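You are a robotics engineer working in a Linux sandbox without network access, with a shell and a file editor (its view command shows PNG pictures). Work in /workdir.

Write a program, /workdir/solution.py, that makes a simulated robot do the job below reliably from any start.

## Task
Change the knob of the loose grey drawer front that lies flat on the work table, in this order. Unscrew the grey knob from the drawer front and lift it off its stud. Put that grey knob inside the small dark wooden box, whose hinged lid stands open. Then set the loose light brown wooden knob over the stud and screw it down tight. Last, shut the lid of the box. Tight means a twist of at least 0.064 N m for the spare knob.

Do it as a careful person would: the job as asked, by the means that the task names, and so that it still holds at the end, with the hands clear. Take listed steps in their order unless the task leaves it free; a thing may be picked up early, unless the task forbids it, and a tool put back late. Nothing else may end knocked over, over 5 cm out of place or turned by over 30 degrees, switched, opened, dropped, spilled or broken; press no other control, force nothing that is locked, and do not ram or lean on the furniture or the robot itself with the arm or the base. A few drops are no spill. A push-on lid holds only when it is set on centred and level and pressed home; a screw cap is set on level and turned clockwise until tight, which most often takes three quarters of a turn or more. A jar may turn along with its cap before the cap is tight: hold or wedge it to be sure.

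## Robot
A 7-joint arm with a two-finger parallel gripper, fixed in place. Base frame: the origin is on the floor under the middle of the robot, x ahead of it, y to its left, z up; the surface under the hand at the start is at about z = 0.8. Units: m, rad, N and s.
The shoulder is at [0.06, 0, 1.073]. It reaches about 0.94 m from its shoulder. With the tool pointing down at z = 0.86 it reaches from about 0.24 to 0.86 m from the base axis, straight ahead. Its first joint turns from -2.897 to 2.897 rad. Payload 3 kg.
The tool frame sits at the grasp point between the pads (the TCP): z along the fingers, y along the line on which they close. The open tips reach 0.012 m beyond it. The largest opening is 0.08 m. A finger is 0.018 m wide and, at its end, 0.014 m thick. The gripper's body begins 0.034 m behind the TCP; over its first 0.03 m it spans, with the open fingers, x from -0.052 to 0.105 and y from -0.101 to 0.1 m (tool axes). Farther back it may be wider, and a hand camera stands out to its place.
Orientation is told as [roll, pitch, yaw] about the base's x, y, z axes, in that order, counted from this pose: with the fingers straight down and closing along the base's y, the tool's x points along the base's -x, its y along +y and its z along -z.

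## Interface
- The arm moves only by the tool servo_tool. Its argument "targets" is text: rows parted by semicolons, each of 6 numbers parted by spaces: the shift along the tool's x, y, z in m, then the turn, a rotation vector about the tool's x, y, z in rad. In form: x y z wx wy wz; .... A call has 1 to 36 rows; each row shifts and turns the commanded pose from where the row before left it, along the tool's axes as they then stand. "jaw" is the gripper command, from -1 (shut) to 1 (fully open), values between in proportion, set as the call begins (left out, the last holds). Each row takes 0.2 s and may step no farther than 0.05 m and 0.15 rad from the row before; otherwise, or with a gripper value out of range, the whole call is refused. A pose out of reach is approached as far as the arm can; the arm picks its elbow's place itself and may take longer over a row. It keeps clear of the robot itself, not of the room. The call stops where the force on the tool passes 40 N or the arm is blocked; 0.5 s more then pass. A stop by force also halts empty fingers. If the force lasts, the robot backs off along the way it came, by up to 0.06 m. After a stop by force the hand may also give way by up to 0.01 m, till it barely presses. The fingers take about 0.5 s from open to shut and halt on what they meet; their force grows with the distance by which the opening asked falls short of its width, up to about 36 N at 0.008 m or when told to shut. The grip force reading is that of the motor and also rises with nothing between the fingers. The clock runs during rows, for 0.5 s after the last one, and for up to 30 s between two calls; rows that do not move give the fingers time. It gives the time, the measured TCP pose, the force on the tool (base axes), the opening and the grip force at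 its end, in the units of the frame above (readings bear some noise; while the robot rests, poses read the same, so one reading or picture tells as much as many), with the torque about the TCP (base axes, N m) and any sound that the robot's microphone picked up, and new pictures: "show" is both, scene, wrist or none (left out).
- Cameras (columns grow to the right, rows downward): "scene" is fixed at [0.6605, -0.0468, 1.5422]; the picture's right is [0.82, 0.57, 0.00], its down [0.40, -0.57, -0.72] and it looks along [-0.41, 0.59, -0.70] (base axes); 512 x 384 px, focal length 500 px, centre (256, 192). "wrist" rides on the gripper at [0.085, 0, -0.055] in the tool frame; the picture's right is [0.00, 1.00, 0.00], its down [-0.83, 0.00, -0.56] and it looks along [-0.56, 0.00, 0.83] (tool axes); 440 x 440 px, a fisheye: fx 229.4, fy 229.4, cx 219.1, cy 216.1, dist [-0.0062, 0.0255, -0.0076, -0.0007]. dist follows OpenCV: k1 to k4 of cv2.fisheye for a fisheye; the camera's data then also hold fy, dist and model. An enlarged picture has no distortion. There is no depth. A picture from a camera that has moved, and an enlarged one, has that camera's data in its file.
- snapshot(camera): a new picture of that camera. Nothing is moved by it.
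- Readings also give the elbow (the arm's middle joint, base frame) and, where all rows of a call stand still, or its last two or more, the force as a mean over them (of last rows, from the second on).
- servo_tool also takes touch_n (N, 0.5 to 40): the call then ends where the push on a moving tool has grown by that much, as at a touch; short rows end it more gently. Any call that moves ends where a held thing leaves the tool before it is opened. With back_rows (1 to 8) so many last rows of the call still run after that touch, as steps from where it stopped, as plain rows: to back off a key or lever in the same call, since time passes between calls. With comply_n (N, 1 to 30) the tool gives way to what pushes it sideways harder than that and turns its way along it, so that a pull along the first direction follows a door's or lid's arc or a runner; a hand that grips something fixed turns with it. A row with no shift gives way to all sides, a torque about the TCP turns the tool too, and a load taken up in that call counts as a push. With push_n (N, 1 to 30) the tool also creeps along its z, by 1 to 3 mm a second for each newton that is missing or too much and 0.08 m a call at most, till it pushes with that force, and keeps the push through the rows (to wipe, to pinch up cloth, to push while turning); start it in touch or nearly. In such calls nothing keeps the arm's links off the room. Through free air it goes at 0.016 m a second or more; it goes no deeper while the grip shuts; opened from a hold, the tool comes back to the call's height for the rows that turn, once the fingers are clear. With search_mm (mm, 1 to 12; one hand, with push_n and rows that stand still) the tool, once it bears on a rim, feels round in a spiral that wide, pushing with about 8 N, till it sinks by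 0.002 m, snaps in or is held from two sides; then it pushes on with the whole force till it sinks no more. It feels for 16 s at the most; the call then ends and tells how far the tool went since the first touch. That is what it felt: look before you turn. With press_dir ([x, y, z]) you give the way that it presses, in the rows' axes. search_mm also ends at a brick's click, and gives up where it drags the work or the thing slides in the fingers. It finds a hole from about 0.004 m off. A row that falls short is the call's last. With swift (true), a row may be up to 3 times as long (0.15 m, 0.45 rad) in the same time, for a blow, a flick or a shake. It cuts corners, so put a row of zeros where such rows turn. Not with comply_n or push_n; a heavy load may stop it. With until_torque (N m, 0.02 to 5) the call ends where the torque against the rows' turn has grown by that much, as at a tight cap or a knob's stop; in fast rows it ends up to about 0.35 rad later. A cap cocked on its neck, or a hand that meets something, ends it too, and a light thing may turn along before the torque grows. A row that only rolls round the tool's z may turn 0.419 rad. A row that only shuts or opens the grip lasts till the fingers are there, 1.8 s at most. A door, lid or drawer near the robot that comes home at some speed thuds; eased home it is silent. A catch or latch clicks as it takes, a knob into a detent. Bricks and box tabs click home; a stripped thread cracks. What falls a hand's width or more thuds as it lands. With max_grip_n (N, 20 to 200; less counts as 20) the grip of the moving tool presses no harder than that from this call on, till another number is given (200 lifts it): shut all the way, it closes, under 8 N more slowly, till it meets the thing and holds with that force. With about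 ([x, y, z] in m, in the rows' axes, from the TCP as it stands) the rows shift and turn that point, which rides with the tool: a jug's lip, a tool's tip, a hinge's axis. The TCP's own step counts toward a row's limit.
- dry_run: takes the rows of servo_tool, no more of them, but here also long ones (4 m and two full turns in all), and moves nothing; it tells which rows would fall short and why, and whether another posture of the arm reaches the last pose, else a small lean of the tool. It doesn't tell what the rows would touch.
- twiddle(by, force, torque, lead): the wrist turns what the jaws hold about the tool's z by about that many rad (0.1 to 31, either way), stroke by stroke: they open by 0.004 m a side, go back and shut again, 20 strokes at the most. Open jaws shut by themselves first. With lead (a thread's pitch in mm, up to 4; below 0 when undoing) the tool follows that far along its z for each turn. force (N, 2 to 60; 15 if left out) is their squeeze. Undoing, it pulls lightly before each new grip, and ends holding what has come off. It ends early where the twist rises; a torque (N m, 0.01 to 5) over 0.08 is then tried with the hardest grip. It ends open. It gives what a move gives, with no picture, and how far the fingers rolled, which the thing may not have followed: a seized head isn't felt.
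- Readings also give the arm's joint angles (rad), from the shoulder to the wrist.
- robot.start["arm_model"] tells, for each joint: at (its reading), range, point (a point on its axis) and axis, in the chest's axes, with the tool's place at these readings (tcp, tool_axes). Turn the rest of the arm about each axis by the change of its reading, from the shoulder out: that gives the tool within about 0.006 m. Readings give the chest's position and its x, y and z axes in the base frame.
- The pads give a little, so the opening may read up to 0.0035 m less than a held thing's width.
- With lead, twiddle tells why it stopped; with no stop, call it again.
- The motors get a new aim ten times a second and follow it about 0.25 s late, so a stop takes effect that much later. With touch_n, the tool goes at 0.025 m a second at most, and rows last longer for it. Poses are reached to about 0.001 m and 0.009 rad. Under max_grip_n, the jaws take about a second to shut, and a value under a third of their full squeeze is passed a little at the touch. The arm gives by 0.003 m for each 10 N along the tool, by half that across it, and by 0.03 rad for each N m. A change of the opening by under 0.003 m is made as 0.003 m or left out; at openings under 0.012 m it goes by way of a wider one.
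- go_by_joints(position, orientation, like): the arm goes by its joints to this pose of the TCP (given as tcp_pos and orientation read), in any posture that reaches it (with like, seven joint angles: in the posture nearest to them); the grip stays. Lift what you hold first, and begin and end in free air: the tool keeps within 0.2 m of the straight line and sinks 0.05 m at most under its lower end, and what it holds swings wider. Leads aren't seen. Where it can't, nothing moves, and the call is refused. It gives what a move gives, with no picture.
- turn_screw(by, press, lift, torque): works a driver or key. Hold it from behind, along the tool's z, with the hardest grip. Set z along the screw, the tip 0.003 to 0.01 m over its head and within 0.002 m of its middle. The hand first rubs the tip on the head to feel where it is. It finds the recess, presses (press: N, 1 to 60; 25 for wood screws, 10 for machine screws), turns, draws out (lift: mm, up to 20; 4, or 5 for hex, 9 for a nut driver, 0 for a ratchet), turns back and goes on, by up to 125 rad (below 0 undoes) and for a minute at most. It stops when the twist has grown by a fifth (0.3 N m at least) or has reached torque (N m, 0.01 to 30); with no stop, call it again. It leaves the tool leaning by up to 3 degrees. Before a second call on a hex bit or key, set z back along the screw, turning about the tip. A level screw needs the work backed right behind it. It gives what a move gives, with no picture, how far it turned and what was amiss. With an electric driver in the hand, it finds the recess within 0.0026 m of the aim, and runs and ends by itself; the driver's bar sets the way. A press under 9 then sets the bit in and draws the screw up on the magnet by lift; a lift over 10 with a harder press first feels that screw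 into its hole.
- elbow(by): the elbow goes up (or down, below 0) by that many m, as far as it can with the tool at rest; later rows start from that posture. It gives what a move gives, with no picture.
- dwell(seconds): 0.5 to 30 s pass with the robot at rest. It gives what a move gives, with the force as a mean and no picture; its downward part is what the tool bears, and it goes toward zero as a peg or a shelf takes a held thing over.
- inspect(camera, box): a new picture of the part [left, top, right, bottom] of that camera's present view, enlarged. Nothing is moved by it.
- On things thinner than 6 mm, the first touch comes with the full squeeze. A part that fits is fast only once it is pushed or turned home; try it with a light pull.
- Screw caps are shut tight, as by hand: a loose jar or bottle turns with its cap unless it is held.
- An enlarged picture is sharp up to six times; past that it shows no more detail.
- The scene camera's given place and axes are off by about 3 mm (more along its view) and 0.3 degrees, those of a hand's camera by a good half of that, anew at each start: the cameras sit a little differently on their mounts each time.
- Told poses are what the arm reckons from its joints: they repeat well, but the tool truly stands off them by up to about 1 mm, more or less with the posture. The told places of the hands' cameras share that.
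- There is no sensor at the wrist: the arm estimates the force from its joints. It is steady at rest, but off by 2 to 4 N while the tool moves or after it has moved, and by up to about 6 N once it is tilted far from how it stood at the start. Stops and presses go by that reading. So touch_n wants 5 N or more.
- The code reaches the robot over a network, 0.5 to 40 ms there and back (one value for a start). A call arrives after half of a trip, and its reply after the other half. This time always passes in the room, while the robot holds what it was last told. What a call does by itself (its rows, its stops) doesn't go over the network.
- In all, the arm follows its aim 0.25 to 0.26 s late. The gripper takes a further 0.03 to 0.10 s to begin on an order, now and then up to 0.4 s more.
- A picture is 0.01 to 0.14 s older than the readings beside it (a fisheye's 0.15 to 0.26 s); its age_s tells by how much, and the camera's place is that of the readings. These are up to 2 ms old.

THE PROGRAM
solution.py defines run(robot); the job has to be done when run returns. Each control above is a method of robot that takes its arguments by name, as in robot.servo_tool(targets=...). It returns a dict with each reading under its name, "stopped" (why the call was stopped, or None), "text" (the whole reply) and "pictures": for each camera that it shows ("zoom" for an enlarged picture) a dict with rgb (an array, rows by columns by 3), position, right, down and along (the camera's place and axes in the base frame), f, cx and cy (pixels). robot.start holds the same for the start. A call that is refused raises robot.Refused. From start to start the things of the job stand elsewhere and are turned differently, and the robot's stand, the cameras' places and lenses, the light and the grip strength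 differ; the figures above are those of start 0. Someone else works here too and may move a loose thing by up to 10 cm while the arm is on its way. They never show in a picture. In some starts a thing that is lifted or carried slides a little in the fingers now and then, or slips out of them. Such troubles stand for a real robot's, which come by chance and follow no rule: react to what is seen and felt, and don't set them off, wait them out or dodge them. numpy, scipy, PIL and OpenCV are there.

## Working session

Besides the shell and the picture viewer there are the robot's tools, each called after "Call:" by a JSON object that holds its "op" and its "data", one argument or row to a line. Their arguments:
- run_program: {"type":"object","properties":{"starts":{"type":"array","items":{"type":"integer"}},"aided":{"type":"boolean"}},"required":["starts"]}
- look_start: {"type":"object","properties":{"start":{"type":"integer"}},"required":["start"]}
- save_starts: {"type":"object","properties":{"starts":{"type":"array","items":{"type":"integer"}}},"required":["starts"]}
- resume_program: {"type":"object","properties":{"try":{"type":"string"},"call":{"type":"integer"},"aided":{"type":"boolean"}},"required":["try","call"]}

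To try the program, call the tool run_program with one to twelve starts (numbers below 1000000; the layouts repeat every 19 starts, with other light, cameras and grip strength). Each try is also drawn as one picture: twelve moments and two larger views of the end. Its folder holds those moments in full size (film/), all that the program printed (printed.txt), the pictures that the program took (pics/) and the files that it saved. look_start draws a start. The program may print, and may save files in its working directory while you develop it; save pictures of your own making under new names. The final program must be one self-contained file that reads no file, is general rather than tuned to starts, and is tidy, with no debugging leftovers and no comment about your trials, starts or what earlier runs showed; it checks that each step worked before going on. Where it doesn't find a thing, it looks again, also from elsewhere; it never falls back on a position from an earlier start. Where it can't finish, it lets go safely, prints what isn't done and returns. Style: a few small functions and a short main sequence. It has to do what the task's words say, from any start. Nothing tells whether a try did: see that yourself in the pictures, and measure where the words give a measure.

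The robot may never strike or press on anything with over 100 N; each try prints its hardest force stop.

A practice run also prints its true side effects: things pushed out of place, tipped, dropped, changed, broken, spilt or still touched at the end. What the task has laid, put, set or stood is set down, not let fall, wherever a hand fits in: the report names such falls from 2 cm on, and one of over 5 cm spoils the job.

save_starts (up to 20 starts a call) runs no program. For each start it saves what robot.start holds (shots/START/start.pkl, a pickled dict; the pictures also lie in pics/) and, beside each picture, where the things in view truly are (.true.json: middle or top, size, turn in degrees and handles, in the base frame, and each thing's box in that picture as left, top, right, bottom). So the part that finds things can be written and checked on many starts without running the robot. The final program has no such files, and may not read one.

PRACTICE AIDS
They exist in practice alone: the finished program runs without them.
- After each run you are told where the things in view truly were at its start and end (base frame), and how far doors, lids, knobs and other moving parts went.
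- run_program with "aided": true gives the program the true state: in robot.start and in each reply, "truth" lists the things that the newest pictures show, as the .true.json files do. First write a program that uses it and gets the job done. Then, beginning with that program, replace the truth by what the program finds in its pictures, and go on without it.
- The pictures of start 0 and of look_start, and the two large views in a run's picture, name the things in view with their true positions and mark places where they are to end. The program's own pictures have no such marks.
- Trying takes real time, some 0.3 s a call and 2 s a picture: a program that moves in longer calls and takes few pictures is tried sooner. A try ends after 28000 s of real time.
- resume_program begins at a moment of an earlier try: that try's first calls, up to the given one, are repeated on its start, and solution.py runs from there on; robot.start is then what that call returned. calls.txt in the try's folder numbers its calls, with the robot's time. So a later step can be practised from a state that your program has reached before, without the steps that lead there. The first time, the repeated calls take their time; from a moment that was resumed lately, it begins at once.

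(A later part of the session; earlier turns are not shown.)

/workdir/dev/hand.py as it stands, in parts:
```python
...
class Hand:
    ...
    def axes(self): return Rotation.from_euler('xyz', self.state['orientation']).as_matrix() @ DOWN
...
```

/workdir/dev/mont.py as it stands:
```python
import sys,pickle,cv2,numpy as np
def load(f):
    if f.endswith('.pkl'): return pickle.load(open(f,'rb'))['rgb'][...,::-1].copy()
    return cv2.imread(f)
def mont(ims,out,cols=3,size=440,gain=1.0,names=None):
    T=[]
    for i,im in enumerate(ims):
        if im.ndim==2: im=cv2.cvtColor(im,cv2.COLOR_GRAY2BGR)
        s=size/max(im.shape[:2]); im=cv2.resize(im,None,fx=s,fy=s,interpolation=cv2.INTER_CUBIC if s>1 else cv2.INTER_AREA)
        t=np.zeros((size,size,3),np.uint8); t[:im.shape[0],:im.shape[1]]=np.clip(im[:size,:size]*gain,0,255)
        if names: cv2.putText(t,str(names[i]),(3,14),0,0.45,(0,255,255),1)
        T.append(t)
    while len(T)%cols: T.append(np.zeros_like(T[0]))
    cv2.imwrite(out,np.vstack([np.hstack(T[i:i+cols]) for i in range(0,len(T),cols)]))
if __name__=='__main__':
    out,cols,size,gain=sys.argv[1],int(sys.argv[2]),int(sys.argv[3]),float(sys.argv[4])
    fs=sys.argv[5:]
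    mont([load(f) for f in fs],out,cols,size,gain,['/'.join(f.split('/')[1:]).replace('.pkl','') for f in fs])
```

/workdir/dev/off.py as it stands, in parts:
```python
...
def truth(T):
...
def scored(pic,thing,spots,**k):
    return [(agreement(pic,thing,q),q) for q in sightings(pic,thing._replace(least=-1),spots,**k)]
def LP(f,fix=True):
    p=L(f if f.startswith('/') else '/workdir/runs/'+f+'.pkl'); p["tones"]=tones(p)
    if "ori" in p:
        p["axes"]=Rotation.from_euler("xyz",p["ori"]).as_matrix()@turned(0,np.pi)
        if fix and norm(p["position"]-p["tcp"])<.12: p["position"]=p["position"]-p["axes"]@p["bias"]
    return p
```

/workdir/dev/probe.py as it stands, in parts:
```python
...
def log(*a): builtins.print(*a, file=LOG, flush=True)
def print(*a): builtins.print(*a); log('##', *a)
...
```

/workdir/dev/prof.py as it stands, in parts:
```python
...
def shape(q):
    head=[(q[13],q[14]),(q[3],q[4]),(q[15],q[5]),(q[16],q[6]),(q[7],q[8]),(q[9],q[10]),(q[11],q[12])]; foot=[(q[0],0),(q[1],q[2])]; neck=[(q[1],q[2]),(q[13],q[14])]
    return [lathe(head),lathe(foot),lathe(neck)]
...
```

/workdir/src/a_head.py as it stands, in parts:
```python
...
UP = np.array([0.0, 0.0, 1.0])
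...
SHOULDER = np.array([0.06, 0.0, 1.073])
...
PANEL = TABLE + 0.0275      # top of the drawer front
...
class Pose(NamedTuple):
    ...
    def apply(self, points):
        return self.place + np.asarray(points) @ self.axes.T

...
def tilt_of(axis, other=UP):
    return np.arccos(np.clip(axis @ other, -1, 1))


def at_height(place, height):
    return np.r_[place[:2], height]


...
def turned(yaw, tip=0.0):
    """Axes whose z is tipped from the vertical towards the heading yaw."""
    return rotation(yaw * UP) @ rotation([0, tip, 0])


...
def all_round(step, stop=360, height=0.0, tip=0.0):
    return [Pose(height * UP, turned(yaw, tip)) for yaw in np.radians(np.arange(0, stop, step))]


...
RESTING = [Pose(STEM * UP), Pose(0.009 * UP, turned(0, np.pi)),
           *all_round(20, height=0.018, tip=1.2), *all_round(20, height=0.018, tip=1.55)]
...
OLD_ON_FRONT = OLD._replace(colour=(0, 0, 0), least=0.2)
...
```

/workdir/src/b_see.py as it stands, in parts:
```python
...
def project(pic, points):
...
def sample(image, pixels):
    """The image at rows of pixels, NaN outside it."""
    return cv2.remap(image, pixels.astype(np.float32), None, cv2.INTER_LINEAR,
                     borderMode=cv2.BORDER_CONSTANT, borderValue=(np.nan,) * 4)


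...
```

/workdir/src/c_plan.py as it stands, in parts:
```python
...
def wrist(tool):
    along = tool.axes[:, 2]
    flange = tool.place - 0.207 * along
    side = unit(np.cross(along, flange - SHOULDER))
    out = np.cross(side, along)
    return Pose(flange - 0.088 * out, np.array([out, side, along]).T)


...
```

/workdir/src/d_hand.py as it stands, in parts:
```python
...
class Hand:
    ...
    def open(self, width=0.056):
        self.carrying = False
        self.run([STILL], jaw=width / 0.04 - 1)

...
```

```bash
cd /workdir; cat src/e_steps.py; cat dev/probe.py dev/torture.py dev/lg.sh dev/off.py
```

```text
# At the stud

def over_stud(cell, height):
    return at_height(cell.known[FRONT.name].place, height)


def sweep(cell):
    """The least and the greatest yaw of the widest stroke that there is room for."""
    place = over_stud(cell, PANEL + STEM)
    way = cell.safest([(0.05 * abs(middle) - 0.3 * half,
                        [leaning(place, easy_yaw(place) + middle + turn)
                         for turn in np.linspace(-half, half, 25)])
                       for half in (2.1, 1.05, 0.5)
                       for middle in np.linspace(-1, 1, 13) * (2.7 - half)])
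    return way[0][3], way[-1][3]


def bare_stud(cell):
    """The tip of the stud, or None if it is not to be seen from where the hand is."""
    tip = over_stud(cell, STUD_TIP)
    stud = locate(cell.zoom(tip, 0.025), STUD, tip, reach=0.014)
    return stud.place if stud else None


def front_view(cell, yaw):
    """Go to where the drawer front is in full view, and find it afresh."""
    cell.go(leaning(over_stud(cell, 1.04), yaw))
    cell.find(FRONT)


def stud_is_bare(cell, yaw):
    front_view(cell, yaw)
    cell.go(leaning(over_stud(cell, 0.905), yaw))
    return bare_stud(cell) is not None


def strokes(cell, start, end):
    """Grip the knob on the stud again and again, each time giving the angle to roll by."""
    hand = cell.hand
    hand.creep(leaning(over_stud(cell, cell.height), start))
    for _ in range(int(150 / abs(start - end))):
        hand.grip()
        hand.rise(-PRESS)
        yield start - end
        angle = start - hand.setting[3]
        cell.height = PANEL + STEM + np.clip(cell.height - PANEL - STEM - LEAD * angle, 0, 0.011)
        hand.open()
        hand.rise(cell.height - hand.pose.place[2])
        hand.roll(-angle)
    raise Mishap('the knob turns without end')


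def twist(hand):
    """The torque that the knob stands against a further slow turn."""
    hand.rise(-PRESS)
    torques = []
    for _ in range(5):
        hand.roll(0.03, pace=0.02)
        torques.append(hand.state['torque'][2])
    return np.mean(torques[1:])


# At the box

def box_view(cell):
    """Go to where the open box is in full view, and find it afresh."""
    cell.go(at_box(cell.known[BOX.name], (-0.07, 0, 0.25)))
    return cell.find(BOX)


def bring_to_box(cell):
    """Carry the knob low to the box's opening if the box has stayed put, else look from above."""
    box = cell.known[BOX.name]
    stayed = BOX._replace(stances=[Pose(np.zeros(3), box.axes)])
    if locate(cell.look('scene'), stayed, box.place, reach=0.01):
        cell.go(at_box(box, (0.03, 0, 0.135)))
        body = stayed._replace(shape=BOX.shape[:1], least=0.45)
        box = locate(cell.look(), body, box.place, reach=0.01)
        if box:
            return box
    box = box_view(cell)
    cell.go(at_box(box, (0.03, 0, 0.135)))
    return box


def lies_in_box(cell):
    box = box_view(cell)
    return locate(cell.zoom(box.place, 0.09), OLD_IN_BOX, box.place + 0.008 * UP, reach=0.05)


def lid_is_shut(cell):
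    box = cell.known[BOX.name]
    cell.go(at_box(box, (-0.07, 0, 0.25)))
    pic, shut = cell.look(), BOX._replace(shape=box_shape(0))
    return agreement(pic, shut, box) > max(agreement(pic, BOX, box), 0.5)


# Loose knobs

def knob_sightings(cell, thing):
    """Go over the survey's stations again and give the poses at which a knob may lie.

    The grey knob hardly stands out, so it is told by what has changed since the survey.
    """
    front = cell.known[FRONT.name]
    spots = np.vstack([ground(front.place, 0.45),
                       front.apply(lattice((-0.09, 0, 0.09), [0], [PANEL - TABLE]))])
    for before in cell.survey[1:] + cell.survey[:1]:
        pic = cell.look_from(before['station'])
        if thing is OLD:
            yield from sightings(changes(pic, before, spots), NEWCOMER, spots)
        else:
            yield from sightings(pic, thing, spots)


def level_at(cell, place):
    """The point on the drawer front or on the table that lies under a place."""
    on_front = (np.abs(cell.known[FRONT.name].local(place)[:2]) < (0.142, 0.075)).all()
    return at_height(place, PANEL if on_front else TABLE)


def ground_under(knob):
    return knob.apply(np.vstack(KNOB))[:, 2].min()


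def hold_on(knob):
    """Where to grasp a knob: by its head, with the fingertips clear of the ground."""
    return at_height(knob.place, max(knob.place[2] + 0.001, ground_under(knob) + 0.018))


def best_grasp(cell, knob):
    """A grasp across the knob's axis, and as nearly along it as there is room for."""
    options = []
    for cost, setting in attitudes(hold_on(knob)):
        axis = knob.axes[:, 2] @ tool_at(setting).axes
        options.append((cost + min(30 * axis[1] ** 2, 1.5) + 0.5 * tilt_of(-axis),
                        [setting, backed(setting, 0.06)]))
    return cell.safest(options)[0]


def close_look(cell, thing, knob):
    """Hover over a sighting and look, again if it lies otherwise; gives the knob and a grasp."""
    for _ in range(3):
        grasp, guess = best_grasp(cell, knob), knob
        if cell.risk(grasp) > 30:
            return None
        cell.go(backed(grasp, 0.06))
        level = level_at(cell, guess.place)
        looks = OLD_ON_FRONT if thing is OLD and level[2] > TABLE else thing
        knob = locate(cell.zoom(guess.place, 0.055), looks, level, reach=0.025)
        if not knob:
            return None
        if tilt_of(knob.axes[:, 2], guess.axes[:, 2]) < 0.4:
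            break
    return knob, np.r_[hold_on(knob), grasp[3:]]


def fetch(cell, thing):
    """Pick up a loose knob, trying the sightings in turn until a close look bears one out."""
    hand = cell.hand
    for sighting in knob_sightings(cell, thing):
        if sum(norm((sighting.place - place)[:2]) < 0.03 for place in cell.tried) < 2:
            cell.tried.append(sighting.place)
            if found := close_look(cell, thing, sighting):
                break
    else:
        cell.tried.clear()
        raise Mishap(f'the {thing.name} is not to be seen')
    knob, grasp = found
    hand.move(backed(grasp, 0.04))
    hand.creep(grasp)
    hand.grip(30)
    hand.carrying, cell.held, cell.tried = True, hand.pose.inverse().then(knob), []
    hand.move(backed(grasp, 0.05), pace=0.012)


def set_aside(cell):
    """Put the knob in the hand down on the drawer front, as upright as there is room for."""
    hand, options = cell.hand, []
    for spot in cell.known[FRONT.name].apply(lattice((-0.07, 0.07), [0], [PANEL - TABLE])):
        for cost, setting in attitudes(spot):
            knob = tool_at(setting).then(cell.held)
            setting[:3] += spot - at_height(knob.place, ground_under(knob))
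            options.append((cost + 2 * tilt_of(knob.axes[:, 2]),
                            [setting, setting + np.r_[0.04 * UP, 0, 0, 0]]))
    down, hover = cell.safest(options)
    cell.go(hover)
    hand.feel(down - np.r_[0.02 * UP, 0, 0, 0])
    hand.open()
    hand.move(backed(hand.setting, 0.06))


def touching_foot(cell):
    """Measure the pose of the spare knob's foot while it bears on the stud's tip."""
    tool = cell.hand.pose
    head = tool.then(cell.held)
    pic = cell.zoom(head.place, 0.045)
    far_rim = project(pic, head.place + 0.012 * np.array(pic['down']))
    pic['tones'][int(far_rim[1]):] = np.nan     # it fades into the ground
    guess = Pose(at_height(head.apply(-STEM * UP), STUD_TIP), head.axes)
    starts = [guess.nudged(np.r_[0, 0, 0, tip * tool.axes[:, 1]]) for tip in (-0.15, 0, 0.15)]
    steps = np.diag([0.004, 0.004, 0, 0.12, 0.12, 0])[[0, 1, 3, 4]]
    for foot in fit(pic, HELD, starts, steps):
        cell.held = tool.inverse().then(Pose(foot.apply(STEM * UP), foot.axes))
        return foot
    raise Mishap('the wooden knob has slid in the fingers')


def upright(held, foot, spin):
    """The setting that holds the knob upright with its foot at a place."""
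    axis = -held.axes[:, 2]
    level = Pose(held.place, rotation(np.cross(UP, axis) / np.sinc(tilt_of(axis) / np.pi)))
    return setting_of(Pose(foot + STEM * UP, turned(spin, np.pi)).then(level.inverse()), spin)


# The job

def survey(cell):
    """Find the things, and map whatever else stands on the table."""
    scene = cell.look('scene')
    everywhere = [(scene, ground(cell.hand.pose.place, 0.9))]
    front, box = (cell.find(thing, everywhere).place for thing in (FRONT, BOX))
    first = direction(front - SHOULDER)
    apart = wrap(direction(box - SHOULDER) - first)
    cell.hand.open()
    cell.survey = pics = list(cell.overviews(first + apart * np.array([-0.4, 0.2, 0.8, 1.4])))
    cell.clutter = clutter([scene, *pics], (front + box) / 2)
    cell.find(FRONT, [(pics[1], ground(front, 0.21))])
    cell.find(BOX, [(pics[2], ground(box, 0.21))])


def unscrew(cell):
    """Turn the old knob until it lifts off alone."""
    hand = cell.hand
    low, high = sweep(cell)
    if not stud_is_bare(cell, low):
        for angle in strokes(cell, low, high):
            hand.roll(angle)
            if not hand.lifts_front():
                break
        hand.carrying, cell.held = True, Pose(np.zeros(3), turned(0, np.pi))


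def stow(cell):
    """Set the old knob down in the box."""
    hand = cell.hand
    if not hand.holding:
        if lies_in_box(cell):
            return
        fetch(cell, OLD)
    box = bring_to_box(cell)
    hand.move(at_box(box, (0.013, 0, 0.135)))
    if hand.feel(at_box(box, (0.013, 0, 0.0435))) > 0.015:
        raise Mishap('the hand met something')
    hand.open(0.05)
    hand.move(at_box(box, (0.013, 0, 0.25)))
    if not lies_in_box(cell):
        raise Mishap('the grey knob is not in the box')


def calibrate(cell):
    """Learn how the hand camera sits on its mount by viewing the stud from four places."""
    hand, terms, seen = cell.hand, [], []
    if not stud_is_bare(cell, sweep(cell)[1]):
        raise Mishap('the stud is not bare')
    hover = over_stud(cell, 0.885)
    tours = [(0.01 * abs(turn), [leaning(hover + aside * heading(yaw), yaw)
                                 for yaw in easy_yaw(hover) + turn + np.array([1.2, -1.2])
                                 for aside in (0, 0.06)]) for turn in np.linspace(-1.5, 1.5, 11)]
    for setting in cell.safest(tours):
        cell.go(setting)
        tip = bare_stud(cell)
        if tip is None:
            raise Mishap('the stud is not to be seen')
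        ray = tip - hand.pose.apply(cell.mount.local(cell.lens['position']))
        terms.extend(np.c_[np.eye(2), np.c_[np.eye(2), -ray[:2] / ray[2]] @ hand.pose.axes])
        seen.extend(tip[:2])
    solved = np.linalg.lstsq(terms, seen, rcond=None)[0]
    if np.abs(terms @ solved - seen).max() > 0.0012:
        raise Mishap('the views of the stud disagree')
    cell.bias += solved[2:]


def set_on_stud(cell, spin):
    """Lower the spare knob until it bears centred and upright on the stud; gives the stud's tip."""
    hand = cell.hand
    cell.go(upright(cell.held, over_stud(cell, STUD_TIP + 0.025), spin))
    tip = bare_stud(cell)
    if tip is None:
        front_view(cell, spin)
        raise Mishap('the stud is not where it was')
    for height in 0.012, 0.003, 0.003, 0.003:
        hand.move(upright(cell.held, tip + height * UP, spin), pace=0.008)
        if hand.feel(upright(cell.held, tip - 0.006 * UP, spin)) < 0.002:
            raise Mishap('the wooden knob missed the stud')
        foot = touching_foot(cell)
        if norm(foot.place - tip) < 0.001 and tilt_of(foot.axes[:, 2]) < 0.045:
            break
    return tip


def start_thread(cell):
    """Set the spare knob on the stud and turn it until the thread has caught."""
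    hand = cell.hand
    fetch(cell, SPARE)
    if tilt_of(cell.held.axes[:, 2], -UP) > 0.35:
        raise Mishap('the wooden knob has to be stood up first')
    tip, turn = over_stud(cell, STUD_TIP), np.linspace(0, -2, 19)
    spins = easy_yaw(tip) + np.linspace(-0.6, 2.6, 17)
    spin = cell.safest([(0.02 * (spin - spins[8]) ** 2,
                         [upright(cell.held, tip, yaw) for yaw in spin + turn])
                        for spin in spins])[0][3]
    tip = set_on_stud(cell, spin)
    hand.follow([upright(cell.held, tip - PRESS * UP, yaw) for yaw in spin + turn])
    if not (hand.lifts_front() and hand.lifts_front()):
        raise Mishap('the thread did not catch')
    hand.open()
    hand.move(backed(hand.setting, 0.04))


def knob_on_stud(cell, yaw):
    """Hover over the stud and measure the spare knob on it; False if it is not there."""
    cell.go(leaning(over_stud(cell, 0.905), yaw))
    foot = over_stud(cell, PANEL + 0.005)
    knob = locate(cell.zoom(foot + STEM * UP, 0.045), SPARE._replace(stances=RESTING[:1]), foot,
                  reach=0.016, depth=0.013)
    if knob:
        cell.known[FRONT.name] = cell.known[FRONT.name]._replace(place=at_height(knob.place, TABLE))
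        cell.height = knob.place[2]
    return knob is not None


def screw_on(cell):
    """Screw the spare knob down until it stands a twist well over the one that is asked for."""
    hand = cell.hand
    if hand.holding:
        set_aside(cell)
    low, high = sweep(cell)
    if stud_is_bare(cell, high) or not knob_on_stud(cell, high):
        start_thread(cell)
        low, high = sweep(cell)
        if not knob_on_stud(cell, high):
            raise Mishap('the wooden knob is not on the stud')
    for angle in strokes(cell, high, low):
        if hand.roll(angle, pace=0.28, until_torque=0.2) and twist(hand) > 0.16:
            break
    hand.open()
    if not knob_on_stud(cell, hand.setting[3]) or cell.height > PANEL + STEM + 0.003:
        raise Mishap('the wooden knob is not down on the drawer front')


def shut_lid(cell):
    """Take the lid by its tab and ease it down."""
    if lid_is_shut(cell):
        return
    if not lies_in_box(cell):
        stow(cell)
    hand, box = cell.hand, cell.known[BOX.name]
    arc = [at_box(box, on_lid((0.112, 0, 0.0065), angle) + 0.006 * UP)
           for angle in np.radians(np.r_[np.linspace(100, 10, 24), np.linspace(10, -1, 34)])]
    cell.go(backed(arc[0], 0.04))
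    hand.creep(arc[0])
    hand.grip()
    hand.follow(arc[:24])
    hand.follow(arc[24:], touch_n=6)
    hand.open()
    hand.move(raised(hand.setting, 1.05))
    if not lid_is_shut(cell):
        raise Mishap('the lid is still open')


def attempt(cell, step):
    """Do a step, backing off and starting over after each mishap; True if it got done."""
    for _ in range(12):
        try:
            step(cell)
            return True
        except (Mishap, cell.robot.Refused) as mishap:
            print(f'{step.__name__}: {mishap}')
            with suppress(Mishap, cell.robot.Refused):
                cell.hand.back_off()
    return False


def let_go(cell):
    if cell.hand.holding:
        set_aside(cell)
    cell.hand.back_off()


def run(robot):
    cell = Cell(robot)
    steps = [survey, unscrew, stow, calibrate, screw_on, shut_lid]
    while steps and attempt(cell, steps[0]):
        steps.pop(0)
    if steps:
        attempt(cell, let_go)
        print('Not done:', ', '.join(step.__name__ for step in steps))


# ---- practice only
import builtins, pickle, time, re, traceback
np.set_printoptions(precision=2, suppress=True, linewidth=200)
LOG = open('log.txt', 'w')
def log(*a): builtins.print(*a, file=LOG, flush=True)
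def print(*a): builtins.print(*a); log('##', *a)
TR = {}
class Proxy:
    def __init__(s, r):
        s.r, s.start, s.Refused, s.n, s.k, s.last = r, r.start, r.Refused, 0, 0, r.start; s.note(r.start)
    def note(s, r):
        for t in r.get('truth', []):
            o = TR.get(t['name'])
            if 'chip' in t['name']: continue
            if o and 'knob' not in t['name'] and norm(np.subtract(o['centre'], t['centre'])) > .006 or o and norm(np.subtract(o['centre'], t['centre'])) > .02:
                log('   MOVED', t['name'], o['centre'], o.get('yaw'), '->', t['centre'], t.get('yaw'), t.get('tilt'), t.get('now'))
            TR[t['name']] = t
    def servo_tool(s, **k):
        s.n += 1; r = s.last = s.r.servo_tool(**k); n = k.pop('targets').count(';') + 1
        log(f"{s.n:3d} t{r['t']:.0f} n{n}", k or '', r['tcp_pos'], r['orientation'], 'F', r.get('mean force') or r['contact_force'], 'M' if r.get('mean force') else '', 'T', r['torque'][2], 'w', r['gripper_width'], 'q7', r['joint angles'][6], re.findall('heard.*', r['text']) or '', r['stopped'] or '')
        return r
    def keep(s, r, cam):
        s.n += 1; s.note(r); s.k += 1; p = list(r['pictures'].values())[0]
        pickle.dump(dict(p, truth=dict(TR), tcp=s.last['tcp_pos'], ori=s.last['orientation'], bias=CELL.bias.copy(), known={k: tuple(v) for k, v in CELL.known.items()}), open(f'p{s.k:02d}.pkl', 'wb'))
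        log(f'{s.n:3d} pic p{s.k:02d} {cam}'); return r
    def snapshot(s, **k): return s.keep(s.r.snapshot(**k), k['camera'])
    def inspect(s, **k): return s.keep(s.r.inspect(**k), 'zoom')
NAMES = {'drawer front': 'spare drawer front', 'box': 'keepsake box', 'grey knob': 'wooden knob', 'wooden knob': 'spare knob', 'stud': 'spare drawer front'}
def fit(pic, thing, poses, steps, _f=fit):
    seen = []
    global agreement
    a0 = agreement
    def agreement(p, t, q): v = a0(p, t, q); seen.append((v, q)); return v
    try: out = _f(pic, thing, poses, steps)
    finally: agreement = a0
    seen = best(seen, 99); e = ''
    if seen:
        v, q = seen[0]; other = max([0] + [a for a, p in seen if norm(p.place - q.place) > .03 or thing.name == 'box' and p.axes[:, 0] @ q.axes[:, 0] < .95])
        e = f'{v:.2f}/{other:.2f}'
        t = TR.get(NAMES[thing.name])
        if t:
            c = np.array(t['centre']); m = q.apply(.0175 * UP) if thing is HELD else q.apply(-.0085 * UP) if thing.shape is KNOB else np.r_[q.place[:2], c[2]]
            e += ' err %.1f %.1f %.1f' % tuple((m - c) * 1000)
        if 'knob' in thing.name: e += f" tilt {np.degrees(tilt_of(q.axes[:, 2])):.0f}/{t and t.get('tilt')}"
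    name = {'grey knob': 'new' if thing is NEWCOMER else 'inbox' if thing is OLD_IN_BOX else 'old', 'wooden knob': 'held' if thing is HELD else 'spare', 'drawer front': 'front'}.get(thing.name, thing.name)
    log('   see', name, 'OK' if out else 'NONE', e)
    return out
def twist(hand, _f=twist):
    v = _f(hand); log(f'   twist {v:.2f}'); return v
def safest(s, options, _f=Cell.safest):
    t0 = time.process_time(); way = _f(s, options); r = [s.risk(x) for x in way]
    log('   plan', len(way), f'risk {max(r):.2f} top {max(x[2] for x in way):.3f}', 'to', way[-1], f'{time.process_time() - t0:.1f}s'); return way
Cell.safest = safest
def attempt(cell, step, _f=attempt):
    global CELL
    CELL = cell; log('=====', step.__name__, 'bias', cell.bias * 1000); return _f(cell, step)
def run(robot, _f=run):
    try: _f(Proxy(robot))
    except Exception: log(traceback.format_exc()); raise
# ---- forced drops, practice only
DROPS = {'stow': 5, 'screw_on': 2}
def follow(s, way, _f=Hand.follow, **options):
    rng = np.random.default_rng(int(s.state['t'] * 100))
    if s.holding and not options and norm((way[-1] - way[0])[:2]) > .12 and DROPS.get(STEP) and (STEP == 'stow' or tilt_of(CELL.held.axes[:, 2], -UP) < .35):
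        DROPS[STEP] -= 1
        run = np.r_[0, norm(np.diff(np.array(way)[:, :2], axis=0), axis=1).cumsum()]
        k = max(1, int(np.searchsorted(run, run[-1] * rng.uniform(.02, .25 if STEP == 'stow' and DROPS[STEP] > 2 else .7))))
        _f(s, way[:k])
        s.run([np.r_[0, 0, 0, rng.uniform(-.06, .06, 2), 0]] * 3)
        s.run([np.r_[(way[k] - way[k - 1])[:3] @ s.pose.axes * .8, 0, 0, 0]], jaw=.3)
        s.run([STILL], jaw=-1)
        raise Mishap(f'forced slip at {s.pose.place * 1000}')
    return _f(s, way, **options)
Hand.follow = follow
def attempt(cell, step, _f=attempt):
    global STEP
    STEP = step.__name__; return _f(cell, step)
#!/bin/bash
# compact log: dev/lg.sh run from-pattern to-pattern
sed -n "/${2:-=====}/,/${3:-ZZZ}/p" /workdir/runs/$1/log.txt | grep -v "plan.*risk 0\.\|see stud OK 0.[789]\|see stud OK 1\|see front OK 0.[789]\|see box OK 0.[789]\|MOVED.*knob\|MOVED.*lid" | awk '/^ *[0-9]+ t[0-9]+ n/ {if (/stopped/ && !/asked/) print $1,$2,$3,$4,$5,$6,$7; next} / pic p/ {p=$3; next} {print (/  see / ? p : "") $0}' | sed 's/; the commanded.*//; s/  */ /g; s/ [0-9.]*s$//; s/ see / /' | cut -c1-${4:-110}
import sys,pickle,json,time,glob,warnings
sys.path.insert(0,'/workdir/dev')
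for f in sorted(glob.glob('/workdir/src/[a-z]_*.py')): exec(open(f).read())
from mont import mont
np.set_printoptions(precision=2,suppress=True,linewidth=200)
L=lambda f: pickle.load(open(f,'rb'))
def start(s):
    d=L(f'/workdir/shots/{s}/start.pkl'); T={}
    for c in ('scene','wrist'):
        d['pictures'][c]['tones']=tones(d['pictures'][c])
        T.update({t['name']:t for t in json.load(open(f'/workdir/shots/{s}/pics/000_{c}.true.json'))['things']})
    return d,None,T
def truth(T):
    o={}
    if 'spare drawer front' in T: t=T['spare drawer front']; o['front']=Pose(np.r_[t['centre'][:2],.8],turned(np.radians(t['yaw'])))
    if 'keepsake box' in T and 'keepsake box lid' in T:
        t=T['keepsake box']; y=np.radians(t['yaw']+90); B=np.r_[t['centre'][:2],.8]
        if heading(y)@(B-T['keepsake box lid']['pivot'])<0: y+=np.pi
        o['box']=Pose(B,turned(y))
    for k,n in(('spare','spare knob'),('old','wooden knob')):
        if n in T: o[k]=Pose(np.array(T[n]['centre'])+.0085*UP)
    return o
def draw(pic,items,k=1,gain=1.3):
    im=cv2.resize(np.clip(pic['rgb'][...,::-1]*gain,0,255).astype(np.uint8),None,fx=k,fy=k,interpolation=cv2.INTER_CUBIC)
    for shape,pose,c in items:
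        m,r=extent(shape); v=crop(pic,pose.apply(m),r*1.3,r/60)
        for u,w in project(pic,outline(v,shape,pose)[0]): cv2.circle(im,(int((u+.5)*k),int((w+.5)*k)),0 if k==1 else 1,c,-1)
    return im
def scored(pic,thing,spots,**k):
    return [(agreement(pic,thing,q),q) for q in sightings(pic,thing._replace(least=-1),spots,**k)]
def LP(f,fix=True):
    p=L(f if f.startswith('/') else '/workdir/runs/'+f+'.pkl'); p["tones"]=tones(p)
    if "ori" in p:
        p["axes"]=Rotation.from_euler("xyz",p["ori"]).as_matrix()@turned(0,np.pi)
        if fix and norm(p["position"]-p["tcp"])<.12: p["position"]=p["position"]-p["axes"]@p["bias"]
    return p
```

```bash
cd /workdir; dev/lg.sh 018_start20 '===== stow' 'ZZZ' 130 | head -90
```

```text
===== stow bias [0. 0. 0.]
## stow: forced slip at [276.5 643.6 984.9]
p14 inbox NONE 0.24/0.22 err 262.3 -209.2 -13.5 tilt 180/155
p15 new OK 0.48/0.46 err -3.7 2.2 3.4 tilt 69/155
p16 old OK 0.25/0.00 err -2.0 -1.5 3.4 tilt 69/155
p17 old NONE 0.20/0.00 err -0.9 4.5 3.4 tilt 69/155
 plan 2 risk 32.88 top 0.874 to [ 0.31 0.65 0.87 3.94 0.29 -0.28]
p18 old NONE 0.28/0.00 err 116.9 16.2 -21.5 tilt 0/155
p19 old NONE 0.26/0.00 err 115.7 30.1 -24.1 tilt 69/155
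p20 new OK 0.59/0.56 err -7.8 8.5 -24.1 tilt 69/155
p21 new OK 0.56/0.46 err -12.5 11.9 -21.2 tilt 89/155
p22 new OK 0.49/0.47 err 114.3 265.3 -24.1 tilt 69/155
 plan 2 risk 45907.00 top 0.865 to [ 0.42 0.9 0.86 4.34 0.65 -0.26]
 plan 2 risk 45877.14 top 0.865 to [ 0.42 0.9 0.86 4.34 0.65 -0.26]
p23 new OK 0.53/0.47 err -5.2 0.4 -21.5 tilt 0/155
 plan 2 risk 139.85 top 0.873 to [ 0.41 0.81 0.87 4.21 0.61 -0.34]
 plan 2 risk 253.35 top 0.864 to [ 0.41 0.81 0.86 4.31 0.65 -0.27]
p24 new OK 0.47/0.47 err 121.4 13.4 -21.5 tilt 180/155
 plan 2 risk 241.00 top 0.864 to [ 0.54 0.74 0.86 4.15 0.59 -0.37]
p25 new OK 0.46/0.44 err -7.6 14.7 -24.1 tilt 69/155
p26 new OK 0.52/0.42 err -4.7 9.5 -21.5 tilt 180/155
## stow: the grey knob is not to be seen
p28 inbox NONE 0.21/0.00 err 210.1 -135.5 -13.5 tilt 0/155
p29 new OK 0.52/0.45 err -2.2 3.7 3.4 tilt 69/155
p30 old OK 0.24/0.00 err 1.8 0.2 3.4 tilt 69/155
p31 old OK 0.23/0.00 err 1.0 -2.1 6.3 tilt 89/155
p32 old NONE 0.16/0.00 err -0.4 -3.5 6.0 tilt 180/155
 plan 2 risk 44.98 top 0.872 to [ 0.31 0.7 0.87 2.35 -0.36 -0.35]
p33 new OK 0.59/0.51 err -7.8 7.5 -24.1 tilt 69/155
p34 old NONE 0.28/0.00 err 117.0 15.6 -21.5 tilt 0/155
p35 old NONE 0.28/0.00 err 117.2 15.5 -21.5 tilt 0/155
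p36 new OK 0.58/0.47 err -8.4 -2.0 -21.2 tilt 89/155
p37 new OK 0.47/0.43 err 113.0 265.6 -24.1 tilt 69/155
 plan 2 risk 45665.04 top 0.865 to [ 0.42 0.9 0.86 4.34 0.65 -0.26]
 plan 2 risk 45623.03 top 0.865 to [ 0.42 0.9 0.86 4.34 0.65 -0.25]
p38 new OK 0.53/0.48 err -3.5 1.8 -21.5 tilt 0/155
p39 new OK 0.45/0.44 err 121.8 13.5 -21.5 tilt 180/155
p40 new NONE 0.42/0.39 err -3.8 6.6 -21.2 tilt 89/155
p41 new NONE 0.45/0.43 err -6.0 8.2 -21.5 tilt 180/155
## stow: the grey knob is not to be seen
p43 inbox NONE 0.24/0.23 err 260.7 -211.6 -13.5 tilt 180/155
p44 new OK 0.53/0.47 err -3.0 1.8 3.4 tilt 69/155
p45 old OK 0.24/0.00 err -2.4 -1.6 3.4 tilt 69/155
p46 old NONE 0.17/0.00 err -0.5 3.2 6.3 tilt 89/155
 plan 2 risk 53.44 top 0.872 to [ 0.31 0.7 0.87 2.35 -0.36 -0.35]
p47 old NONE 0.27/0.00 err 116.7 29.8 -24.1 tilt 69/155
p48 old NONE 0.28/0.00 err 117.0 15.5 -21.5 tilt 0/155
p49 new OK 0.64/0.57 err -8.4 7.4 -24.1 tilt 69/155
p50 new OK 0.56/0.53 err -12.8 11.7 -21.2 tilt 89/155
p51 new OK 0.47/0.41 err 111.2 261.5 -24.1 tilt 69/155
 plan 2 risk 47980.85 top 0.865 to [ 0.43 0.9 0.86 4.34 0.65 -0.26]
 plan 2 risk 44041.70 top 0.865 to [ 0.42 0.9 0.86 4.34 0.65 -0.26]
p52 new OK 0.48/0.42 err -1.4 2.0 -21.5 tilt 0/155
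p53 new OK 0.49/0.40 err 121.5 13.8 -21.5 tilt 180/155
p54 new OK 0.45/0.43 err -5.2 5.8 -21.2 tilt 89/155
p55 new OK 0.50/0.46 err -4.2 18.5 -21.2 tilt 89/155
## stow: the grey knob is not to be seen
p57 inbox NONE 0.22/0.00 err 210.0 -135.4 -13.5 tilt 0/155
p58 new OK 0.50/0.45 err 6.7 -1.7 -24.1 tilt 69/155
 plan 2 risk 28.26 top 0.876 to [ 0.31 0.66 0.88 3.94 0.22 -0.21]
p59 old NONE 0.15/0.00 err 2.4 -5.3 3.4 tilt 69/155
 plan 2 risk 29.47 top 0.876 to [ 0.31 0.66 0.88 3.94 0.22 -0.21]
p60 old NONE 0.17/0.00 err -4.8 -1.9 3.4 tilt 69/155
p61 old NONE 0.27/0.00 err 116.7 15.6 -21.5 tilt 0/155
p62 old NONE 0.27/0.00 err 117.4 15.4 -21.5 tilt 0/155
p63 new OK 0.59/0.50 err -7.4 7.4 -24.1 tilt 69/155
p64 new OK 0.55/0.52 err -13.5 12.0 -21.2 tilt 89/155
p65 new OK 0.50/0.43 err 112.7 268.0 -24.1 tilt 69/155
 plan 2 risk 49420.84 top 0.865 to [ 0.42 0.9 0.86 4.34 0.65 -0.25]
 plan 2 risk 51845.83 top 0.865 to [ 0.43 0.9 0.86 4.34 0.65 -0.26]
p66 new OK 0.54/0.47 err -3.2 1.2 -21.5 tilt 0/155
p67 new OK 0.48/0.43 err 120.7 13.5 -21.5 tilt 180/155
p68 new OK 0.49/0.44 err -5.5 6.4 -21.2 tilt 89/155
p69 new NONE 0.42/0.40 err 118.1 16.5 -21.5 tilt 0/155
## stow: the grey knob is not to be seen
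p71 inbox NONE 0.22/0.00 err 209.9 -136.1 -13.5 tilt 0/155
p72 new OK 0.53/0.44 err -2.7 6.3 -24.1 tilt 69/155
 plan 2 risk 38.34 top 0.874 to [ 0.31 0.7 0.87 2.35 -0.28 -0.28]
p73 old OK 0.27/0.00 err -2.2 0.9 3.4 tilt 69/155
410 t912 n1 {'jaw': -1, 'max_grip_n': 30}
## stow: stopped in row 1: the held thing left the tool
p75 inbox NONE 0.22/0.00 err 211.9 -140.0 -11.5 tilt 0/177
p76 new OK 0.52/0.47 err 1.4 1.3 -19.5 tilt 180/177
p77 new OK 0.67/0.60 err -6.8 7.1 -19.5 tilt 180/177
p78 old NONE 0.28/0.00 err 119.0 11.5 -19.5 tilt 0/177
p79 old NONE 0.27/0.00 err 118.9 11.6 -19.5 tilt 0/177
p80 new OK 0.61/0.46 err -14.6 15.9 -22.1 tilt 69/177
p81 new OK 0.51/0.49 err 8.2 269.9 -19.2 tilt 89/177
 plan 2 risk 18801.22 top 0.865 to [ 0.32 0.91 0.86 4.44 0.67 -0.19]
 plan 2 risk 22529.74 top 0.865 to [ 0.32 0.92 0.86 4.45 0.68 -0.18]
```

```bash
cd /workdir; dev/lg.sh 018_start26 '===== stow' 'ZZZ' 130 | head -90; cat dev/o22.py
```

```text
===== stow bias [0. 0. 0.]
## stow: forced slip at [572. 192. 906.6]
p14 inbox NONE 0.25/0.19 err -33.6 -109.1 8.5 tilt 180/180
p15 new OK 0.62/0.45 err -2.0 0.9 0.5 tilt 180/180
 plan 2 risk 1.29 top 0.868 to [ 0.59 0.1 0.87 1.37 -0.59 0.12]
p16 old OK 0.73/0.00 err -1.1 1.3 0.5 tilt 180/180
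## stow: forced slip at [577.4 125.9 894.8]
p19 inbox NONE 0.25/0.16 err 76.8 -129.2 10.8 tilt 89/67
p20 new OK 0.51/0.47 err 0.6 10.0 -0.1 tilt 69/67
p21 old OK 0.54/0.00 err 0.6 1.1 -0.1 tilt 69/67
p22 old OK 0.60/0.00 err 0.3 0.9 -0.1 tilt 69/67
## stow: forced slip at [475.2 22.4 915.7]
p25 inbox NONE 0.25/0.00 err 100.0 -120.9 8.5 tilt 180/180
p26 new OK 0.55/0.45 err 1.1 4.9 0.5 tilt 180/180
p27 old OK 0.68/0.00 err -0.4 1.1 0.5 tilt 180/180
## stow: forced slip at [472.3 94.4 902.5]
p30 inbox NONE 0.25/0.00 err 107.9 -267.1 7.9 tilt 69/68
p31 new NONE 0.45/0.40 err 302.5 -38.1 2.5 tilt 0/68
p32 new NONE 0.45/0.43 err 303.0 -38.2 2.5 tilt 0/68
p33 new OK 0.53/0.42 err 1.8 4.6 -0.1 tilt 69/68
p34 old OK 0.68/0.00 err -1.1 2.6 -0.1 tilt 69/68
p35 old OK 0.57/0.00 err -0.8 2.0 -0.1 tilt 69/68
## stow: forced slip at [493.7 143.4 908. ]
p38 inbox NONE 0.27/0.00 err 264.0 -53.7 10.8 tilt 89/68
p39 new OK 0.57/0.49 err 3.3 6.4 2.5 tilt 180/68
p40 old OK 0.60/0.00 err -1.5 1.3 -0.1 tilt 69/68
p41 old OK 0.68/0.00 err -0.2 1.8 -0.1 tilt 69/68
## stow: the hand met something
p43 inbox NONE 0.21/0.18 err 263.6 -54.4 10.8 tilt 89/68
p44 new OK 0.55/0.47 err -3.0 5.0 -0.1 tilt 69/68
p45 old OK 0.59/0.00 err -0.7 1.7 -0.1 tilt 69/68
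p46 old OK 0.72/0.00 err -0.4 1.6 -0.1 tilt 69/68
## stow: the hand met something
p48 inbox NONE 0.25/0.20 err 263.6 -52.1 10.5 tilt 180/68
p49 new OK 0.57/0.48 err -1.1 5.6 -0.1 tilt 69/68
p50 old NONE 0.26/0.00 err 458.7 173.4 2.5 tilt 0/68
p51 old NONE 0.28/0.00 err 458.9 173.6 2.5 tilt 0/68
p52 new OK 0.56/0.45 err 5.1 1.9 2.8 tilt 89/68
p53 new OK 0.46/0.44 err 1.2 1.2 2.8 tilt 89/68
p54 new NONE 0.41/0.37 err 620.5 404.2 -0.1 tilt 69/68
p55 new OK 0.46/0.36 err 460.5 174.5 2.5 tilt 0/68
p56 new OK 0.46/0.45 err 459.9 174.6 2.5 tilt 0/68
 plan 2 risk 2.73 top 0.873 to [ 0.82 0.13 0.87 0.43 0.17 -0.36]
p57 old NONE 0.27/0.00 err 559.7 163.4 2.8 tilt 89/68
p58 new NONE 0.44/0.43 err 684.9 54.5 -0.1 tilt 69/68
p59 new OK 0.55/0.46 err 15.8 24.0 2.8 tilt 89/68
## stow: the grey knob is not to be seen
p61 inbox NONE 0.22/0.16 err 293.5 -56.2 10.5 tilt 180/68
p62 new OK 0.65/0.48 err 6.5 9.7 2.5 tilt 180/68
p63 old OK 0.59/0.00 err -1.8 1.7 -0.1 tilt 69/68
p64 old OK 0.68/0.00 err -0.2 1.9 -0.1 tilt 69/68
## stow: the hand met something
p66 inbox NONE 0.23/0.21 err 265.1 -55.8 7.9 tilt 69/68
p67 new OK 0.53/0.45 err 0.1 4.4 -0.1 tilt 69/68
p68 old OK 0.59/0.00 err -0.8 1.7 -0.1 tilt 69/68
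p69 old OK 0.71/0.00 err -0.7 1.2 -0.1 tilt 69/68
## stow: the hand met something
p71 inbox NONE 0.23/0.16 err 265.1 -50.1 10.5 tilt 180/68
p72 new OK 0.60/0.46 err 3.8 7.2 2.8 tilt 89/68
p73 old NONE 0.26/0.00 err 467.6 184.6 -0.1 tilt 69/68
p74 old NONE 0.27/0.12 err 456.7 172.0 2.5 tilt 180/68
p75 new OK 0.54/0.44 err 4.3 3.6 2.8 tilt 89/68
p76 new OK 0.47/0.45 err 2.4 -1.9 2.8 tilt 89/68
p77 new OK 0.48/0.29 err 624.5 409.0 -0.1 tilt 69/68
 plan 2 risk 2159.27 top 0.865 to [ 0.88 0.39 0.86 3.6 0.31 -0.63]
 plan 2 risk 2828.11 top 0.865 to [ 0.88 0.39 0.86 3.6 0.31 -0.63]
p78 new NONE 0.45/0.41 err 459.2 174.3 2.5 tilt 0/68
p79 new OK 0.47/0.43 err 459.2 174.3 2.5 tilt 0/68
p80 new OK 0.50/0.45 err 685.0 54.3 -0.1 tilt 69/68
 plan 2 risk 63.02 top 0.865 to [ 0.93 0.06 0.86 3.22 0.06 -0.7 ]
 plan 2 risk 55.25 top 0.865 to [ 0.93 0.06 0.86 3.22 0.06 -0.7 ]
p81 new OK 0.49/0.44 err 15.9 23.7 2.8 tilt 89/68
## stow: the grey knob is not to be seen
p83 inbox NONE 0.26/0.18 err 262.4 -51.3 10.5 tilt 180/68
p84 new OK 0.64/0.46 err 6.0 6.7 2.8 tilt 89/68
p85 old OK 0.58/0.00 err -1.8 1.4 -0.1 tilt 69/68
p86 old OK 0.66/0.00 err -1.8 1.6 -0.1 tilt 69/68
## stow: the hand met something
===== let_go bias [0. 0. 0.]
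## Not done: stow, calibrate, screw_on, shut_lid
exec(open('/workdir/dev/off.py').read())
def tile(f,key='old',r=.05,size=220,fit=None):
    p=LP(f); o=truth(p['truth']); c=o[key].place-.008*UP
    v=crop(dict(p,tones=p['rgb'].astype(np.float32)),c,r,2*r/size)
    im=np.nan_to_num(v['tones'])[...,::-1]; im=np.clip(im*110/max(np.median(im),30),0,255).astype(np.uint8)
    im=cv2.resize(im,(size,size),interpolation=cv2.INTER_CUBIC); cv2.putText(im,f[-8:],(2,12),0,.4,(0,255,255)); return im
if __name__=='__main__' and len(sys.argv)>1:
    ims=[tile(f.rstrip('s'),'spare' if f.endswith('s') else 'old') for f in sys.argv[1:]]
    n=min(5,len(ims)); ims+=[ims[0]*0]*(-len(ims)%n)
    cv2.imwrite('/tmp/a.png',np.vstack([np.hstack(ims[i:i+n]) for i in range(0,len(ims),n)]))
```

```bash
cd /workdir; python3 dev/o22.py 018_start20/p{15,16,17,20,30,31,32,45,46,59,60,73,76,77,23}; grep -n "met something" -B14 runs/018_start26/log.txt | sed -n 1,16p | cut -c1-220; ls runs/018_start20 | grep -v pkl
```

```text
427-   plan 2 risk 0.00 top 0.868 to [ 0.32  0.04  0.87  0.71 -0.39  0.45] 0.1s
428-   plan 26 risk 0.00 top 1.250 to [ 0.32  0.04  0.87  0.71 -0.39  0.45] 0.0s
429-335 t658 n27  [0.3175, 0.0395, 0.8671] [0.002, 0.597, 0.709] F [-2.5, 3.8, 1.9]  T 0.16 w 0.0562 q7 -0.216  
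430-336 t659 n3  [0.3205, 0.0365, 0.868] [0.004, 0.597, 0.709] F [-2.6, 3.1, 1.0]  T 0.11 w 0.0562 q7 -0.223  
431-337 pic p40 zoom
432-   see old OK 0.60/0.00 err -1.5 1.3 -0.1 tilt 69/68
433-   plan 2 risk 0.00 top 0.876 to [ 0.28 -0.02  0.88  1.26  0.29 -0.09] 0.0s
434-   plan 18 risk 0.00 top 0.895 to [ 0.28 -0.02  0.88  1.26  0.29 -0.09] 0.0s
435-338 t664 n19  [0.3362, 0.0483, 0.8944] [0.007, -0.295, 1.258] F [-1.6, 1.3, -0.2]  T -0.08 w 0.0562 q7 -2.159  
436-339 t664 n7  [0.335, 0.0464, 0.8945] [0.007, -0.297, 1.259] F [-0.2, 1.4, -0.1]  T 0.05 w 0.0562 q7 -2.164  
437-340 pic p41 zoom
438-   see old OK 0.68/0.00 err -0.2 1.8 -0.1 tilt 69/68
439-341 t666 n7  [0.3355, 0.0443, 0.8932] [0.014, -0.295, 1.258] F [-0.5, 1.7, 1.1]  T 0.06 w 0.0562 q7 -2.176  
440-342 t667 n27 {'touch_n': 7} [0.3341, 0.0422, 0.8904] [0.016, -0.293, 1.258] F [-0.7, 2.6, 1.0]  T -0.03 w 0.0562 q7 -2.185  
441:## stow: the hand met something
--
calls.txt
film
film.png
log.txt
pics
printed.txt
solution.py
```

View /tmp/a.png

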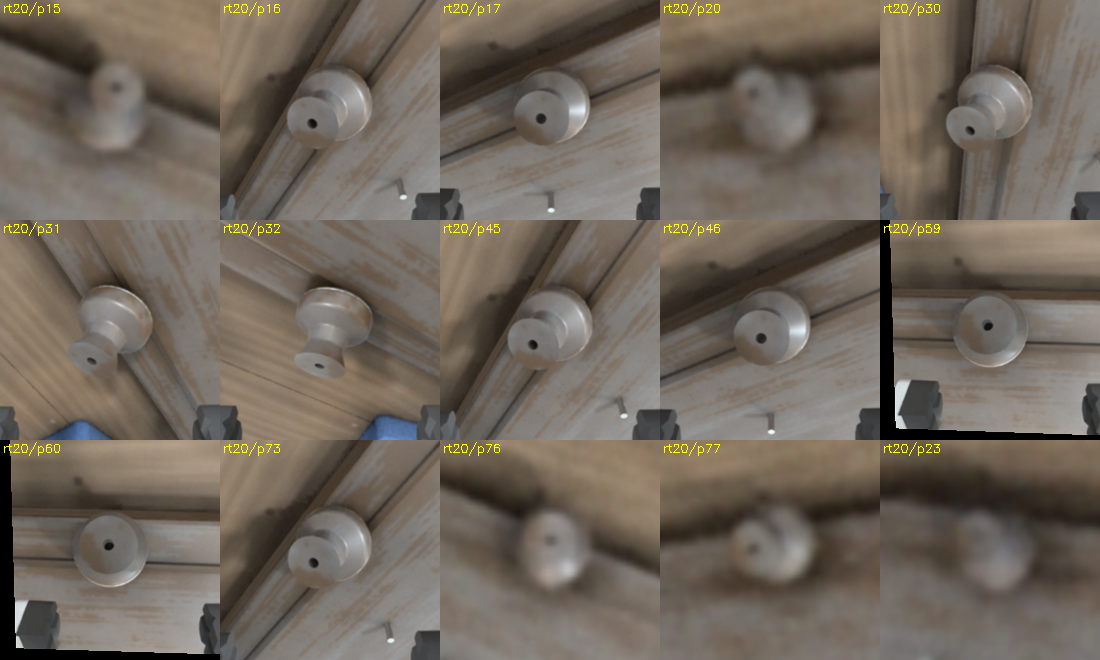

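```bash
cd /workdir; cat > /tmp/t.py <<'E'
exec(open('/workdir/dev/off.py').read())
for p,o in (([0.335, 0.0464, 0.8945],[0.007, -0.297, 1.259]),([0.3205, 0.0365, 0.868],[0.004, 0.597, 0.709])):
    t=Pose(np.array(p),Rotation.from_euler('xyz',o).as_matrix()@turned(0,np.pi)); print(wrist(t).place,norm(wrist(t).place-SHOULDER))
import re
m=[]
for f in glob.glob('runs/01[5-8]*/log.txt'):
    for l in open(f):
        g=re.search(r'\[([-\d., ]+)\] \[([-\d., ]+)\] F',l)
        if g:
            t=Pose(np.array(eval(g[1])),Rotation.from_euler('xyz',eval(g[2])).as_matrix()@turned(0,np.pi)); m.append((round(norm(wrist(t).place-SHOULDER),3),f[5:17]))
print(sorted(m)[:40])
R2=RESTING+all_round(45,height=0.012,tip=2.7)
for n in (16,17,30,31,32,45,46,59,60,73):
    p=LP(f'018_start20/p{n}'); o=truth(p['truth'])['old']
    for R in RESTING,R2:
        s=scored(p,OLD_ON_FRONT._replace(stances=R),[at_height(o.place,PANEL)],reach=.025)
        print(n,'%.2f'%s[0][0],round(np.degrees(tilt_of(s[0][1].axes[:,2]))),(s[0][1].apply(-.0085*UP)-o.place+.0085*UP)*1000,end=' | ')
    print()
E
python3 /tmp/t.py; grep -n "" runs/018_start20/printed.txt | head -20
```

```text
[ 0.23 -0.01  1.09] 0.17079201573628514
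[0.33 0.1  1.08] 0.29194719913226447
[(np.float64(0.169), '018_start26/'), (np.float64(0.169), '018_start26/'), (np.float64(0.169), '018_start26/'), (np.float64(0.17), '018_start26/'), (np.float64(0.17), '018_start26/'), (np.float64(0.17), '018_start26/'), (np.float64(0.17), '018_start26/'), (np.float64(0.17), '018_start26/'), (np.float64(0.17), '018_start26/'), (np.float64(0.17), '018_start26/'), (np.float64(0.171), '018_start26/'), (np.float64(0.171), '018_start26/'), (np.float64(0.171), '018_start26/'), (np.float64(0.171), '018_start26/'), (np.float64(0.172), '018_start26/'), (np.float64(0.172), '018_start26/'), (np.float64(0.172), '018_start26/'), (np.float64(0.172), '018_start26/'), (np.float64(0.172), '018_start26/'), (np.float64(0.172), '018_start26/'), (np.float64(0.172), '018_start26/'), (np.float64(0.173), '018_start26/'), (np.float64(0.173), '018_start26/'), (np.float64(0.173), '018_start26/'), (np.float64(0.178), '017_start22/'), (np.float64(0.194), '018_start26/'), (np.float64(0.194), '018_start26/'), (np.float64(0.194), '018_start26/'), (np.float64(0.194), '018_start26/'), (np.float64(0.194), '018_start26/'), (np.float64(0.196), '018_start26/'), (np.float64(0.196), '018_start26/'), (np.float64(0.196), '018_start26/'), (np.float64(0.198), '017_start22/'), (np.float64(0.2), '017_start22/'), (np.float64(0.202), '017_start22/'), (np.float64(0.208), '017_start22/'), (np.float64(0.224), '018_start26/'), (np.float64(0.225), '018_start26/'), (np.float64(0.225), '018_start26/')]
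16 0.24 69 [-2.15 -1.37  3.42] | 16 0.24 155 [4.81 1.8  8.18] | 
17 0.17 69 [-1.4   2.7   3.42] | 17 0.20 155 [5.35 0.41 8.18] | 
30 0.24 69 [-3.54  1.57  3.42] | 30 0.25 155 [ 4.83 -1.97  8.18] | 
31 0.22 89 [ 1.04 -2.16  6.32] | 31 0.22 89 [ 1.04 -2.16  6.32] | 
32 0.18 89 [ 0.34 -2.08  6.32] | 32 0.20 155 [ 0.3  -3.    8.18] | 
45 0.25 69 [-2.36 -1.72  3.42] | 45 0.28 155 [3.21 0.04 8.18] | 
46 0.18 69 [-1.41  2.51  3.42] | 46 0.23 155 [5.31 0.88 8.18] | 
59 0.17 69 [-5.17 -1.75  3.42] | 59 0.20 155 [1.66 3.57 8.18] | 
60 0.18 69 [-4.96 -1.7   3.42] | 60 0.21 155 [1.49 3.87 8.18] | 
73 0.24 69 [-2.25  1.    3.42] | 73 0.29 155 [4.1  1.74 8.18] | 
1:stow: forced slip at [276.5 643.6 984.9]
2:stow: the grey knob is not to be seen
3:stow: the grey knob is not to be seen
4:stow: the grey knob is not to be seen
5:stow: the grey knob is not to be seen
6:stow: stopped in row 1: the held thing left the tool; the commanded pose is now the measured one
7:stow: the grey knob is not to be seen
8:stow: the fingers missed their hold
9:stow: the grey knob is not to be seen
10:stow: the grey knob is not to be seen
11:stow: the grey knob is not to be seen
12:stow: forced slip at [377.5 684.1 903.8]
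13:Not done: stow, calibrate, screw_on, shut_lid
```

```bash
cd /workdir; cat > /tmp/t.py <<'E'
exec(open('/workdir/dev/off.py').read())
import os
for n in range(10,14):
    p=LP(f'018_start20/p{n}'); print(n,p['tcp'],p['rgb'].shape,p.get('model'))
p=LP('018_start20/p10'); o=truth(p['truth'])['front']
g=np.indices((600,360)).T*0.0005-(0.15,0.09)
pts=o.apply(np.dstack([g,np.full(g.shape[:2],0.024)]))
im=sample(p['rgb'].astype(np.float32),project(p,pts))
im=cv2.resize(np.clip(np.nan_to_num(im)[...,::-1]*1.4,0,255).astype(np.uint8),None,fx=1.5,fy=1.5)
for x in range(-140,141,20): cv2.putText(im,str(x),(int((x+150)*3)-8,12),0,.35,(0,255,255)); cv2.line(im,(int((x+150)*3),15),(int((x+150)*3),25),(0,255,255))
for y in range(-80,81,10): cv2.putText(im,str(y),(0,int((y+90)*3)+3),0,.35,(0,255,255)); cv2.line(im,(22,int((y+90)*3)),(32,int((y+90)*3)),(0,255,255))
cv2.imwrite('/tmp/a.png',im)
E
python3 /tmp/t.py
```

```text
10 [0.2523, 0.6562, 1.0397] (440, 440, 3) fisheye
11 [0.252, 0.6555, 0.905] (440, 440, 3) None
12 [0.2523, 0.6546, 0.8894] (384, 512, 3) None
13 [0.4824, 0.4566, 1.0492] (440, 440, 3) fisheye
```

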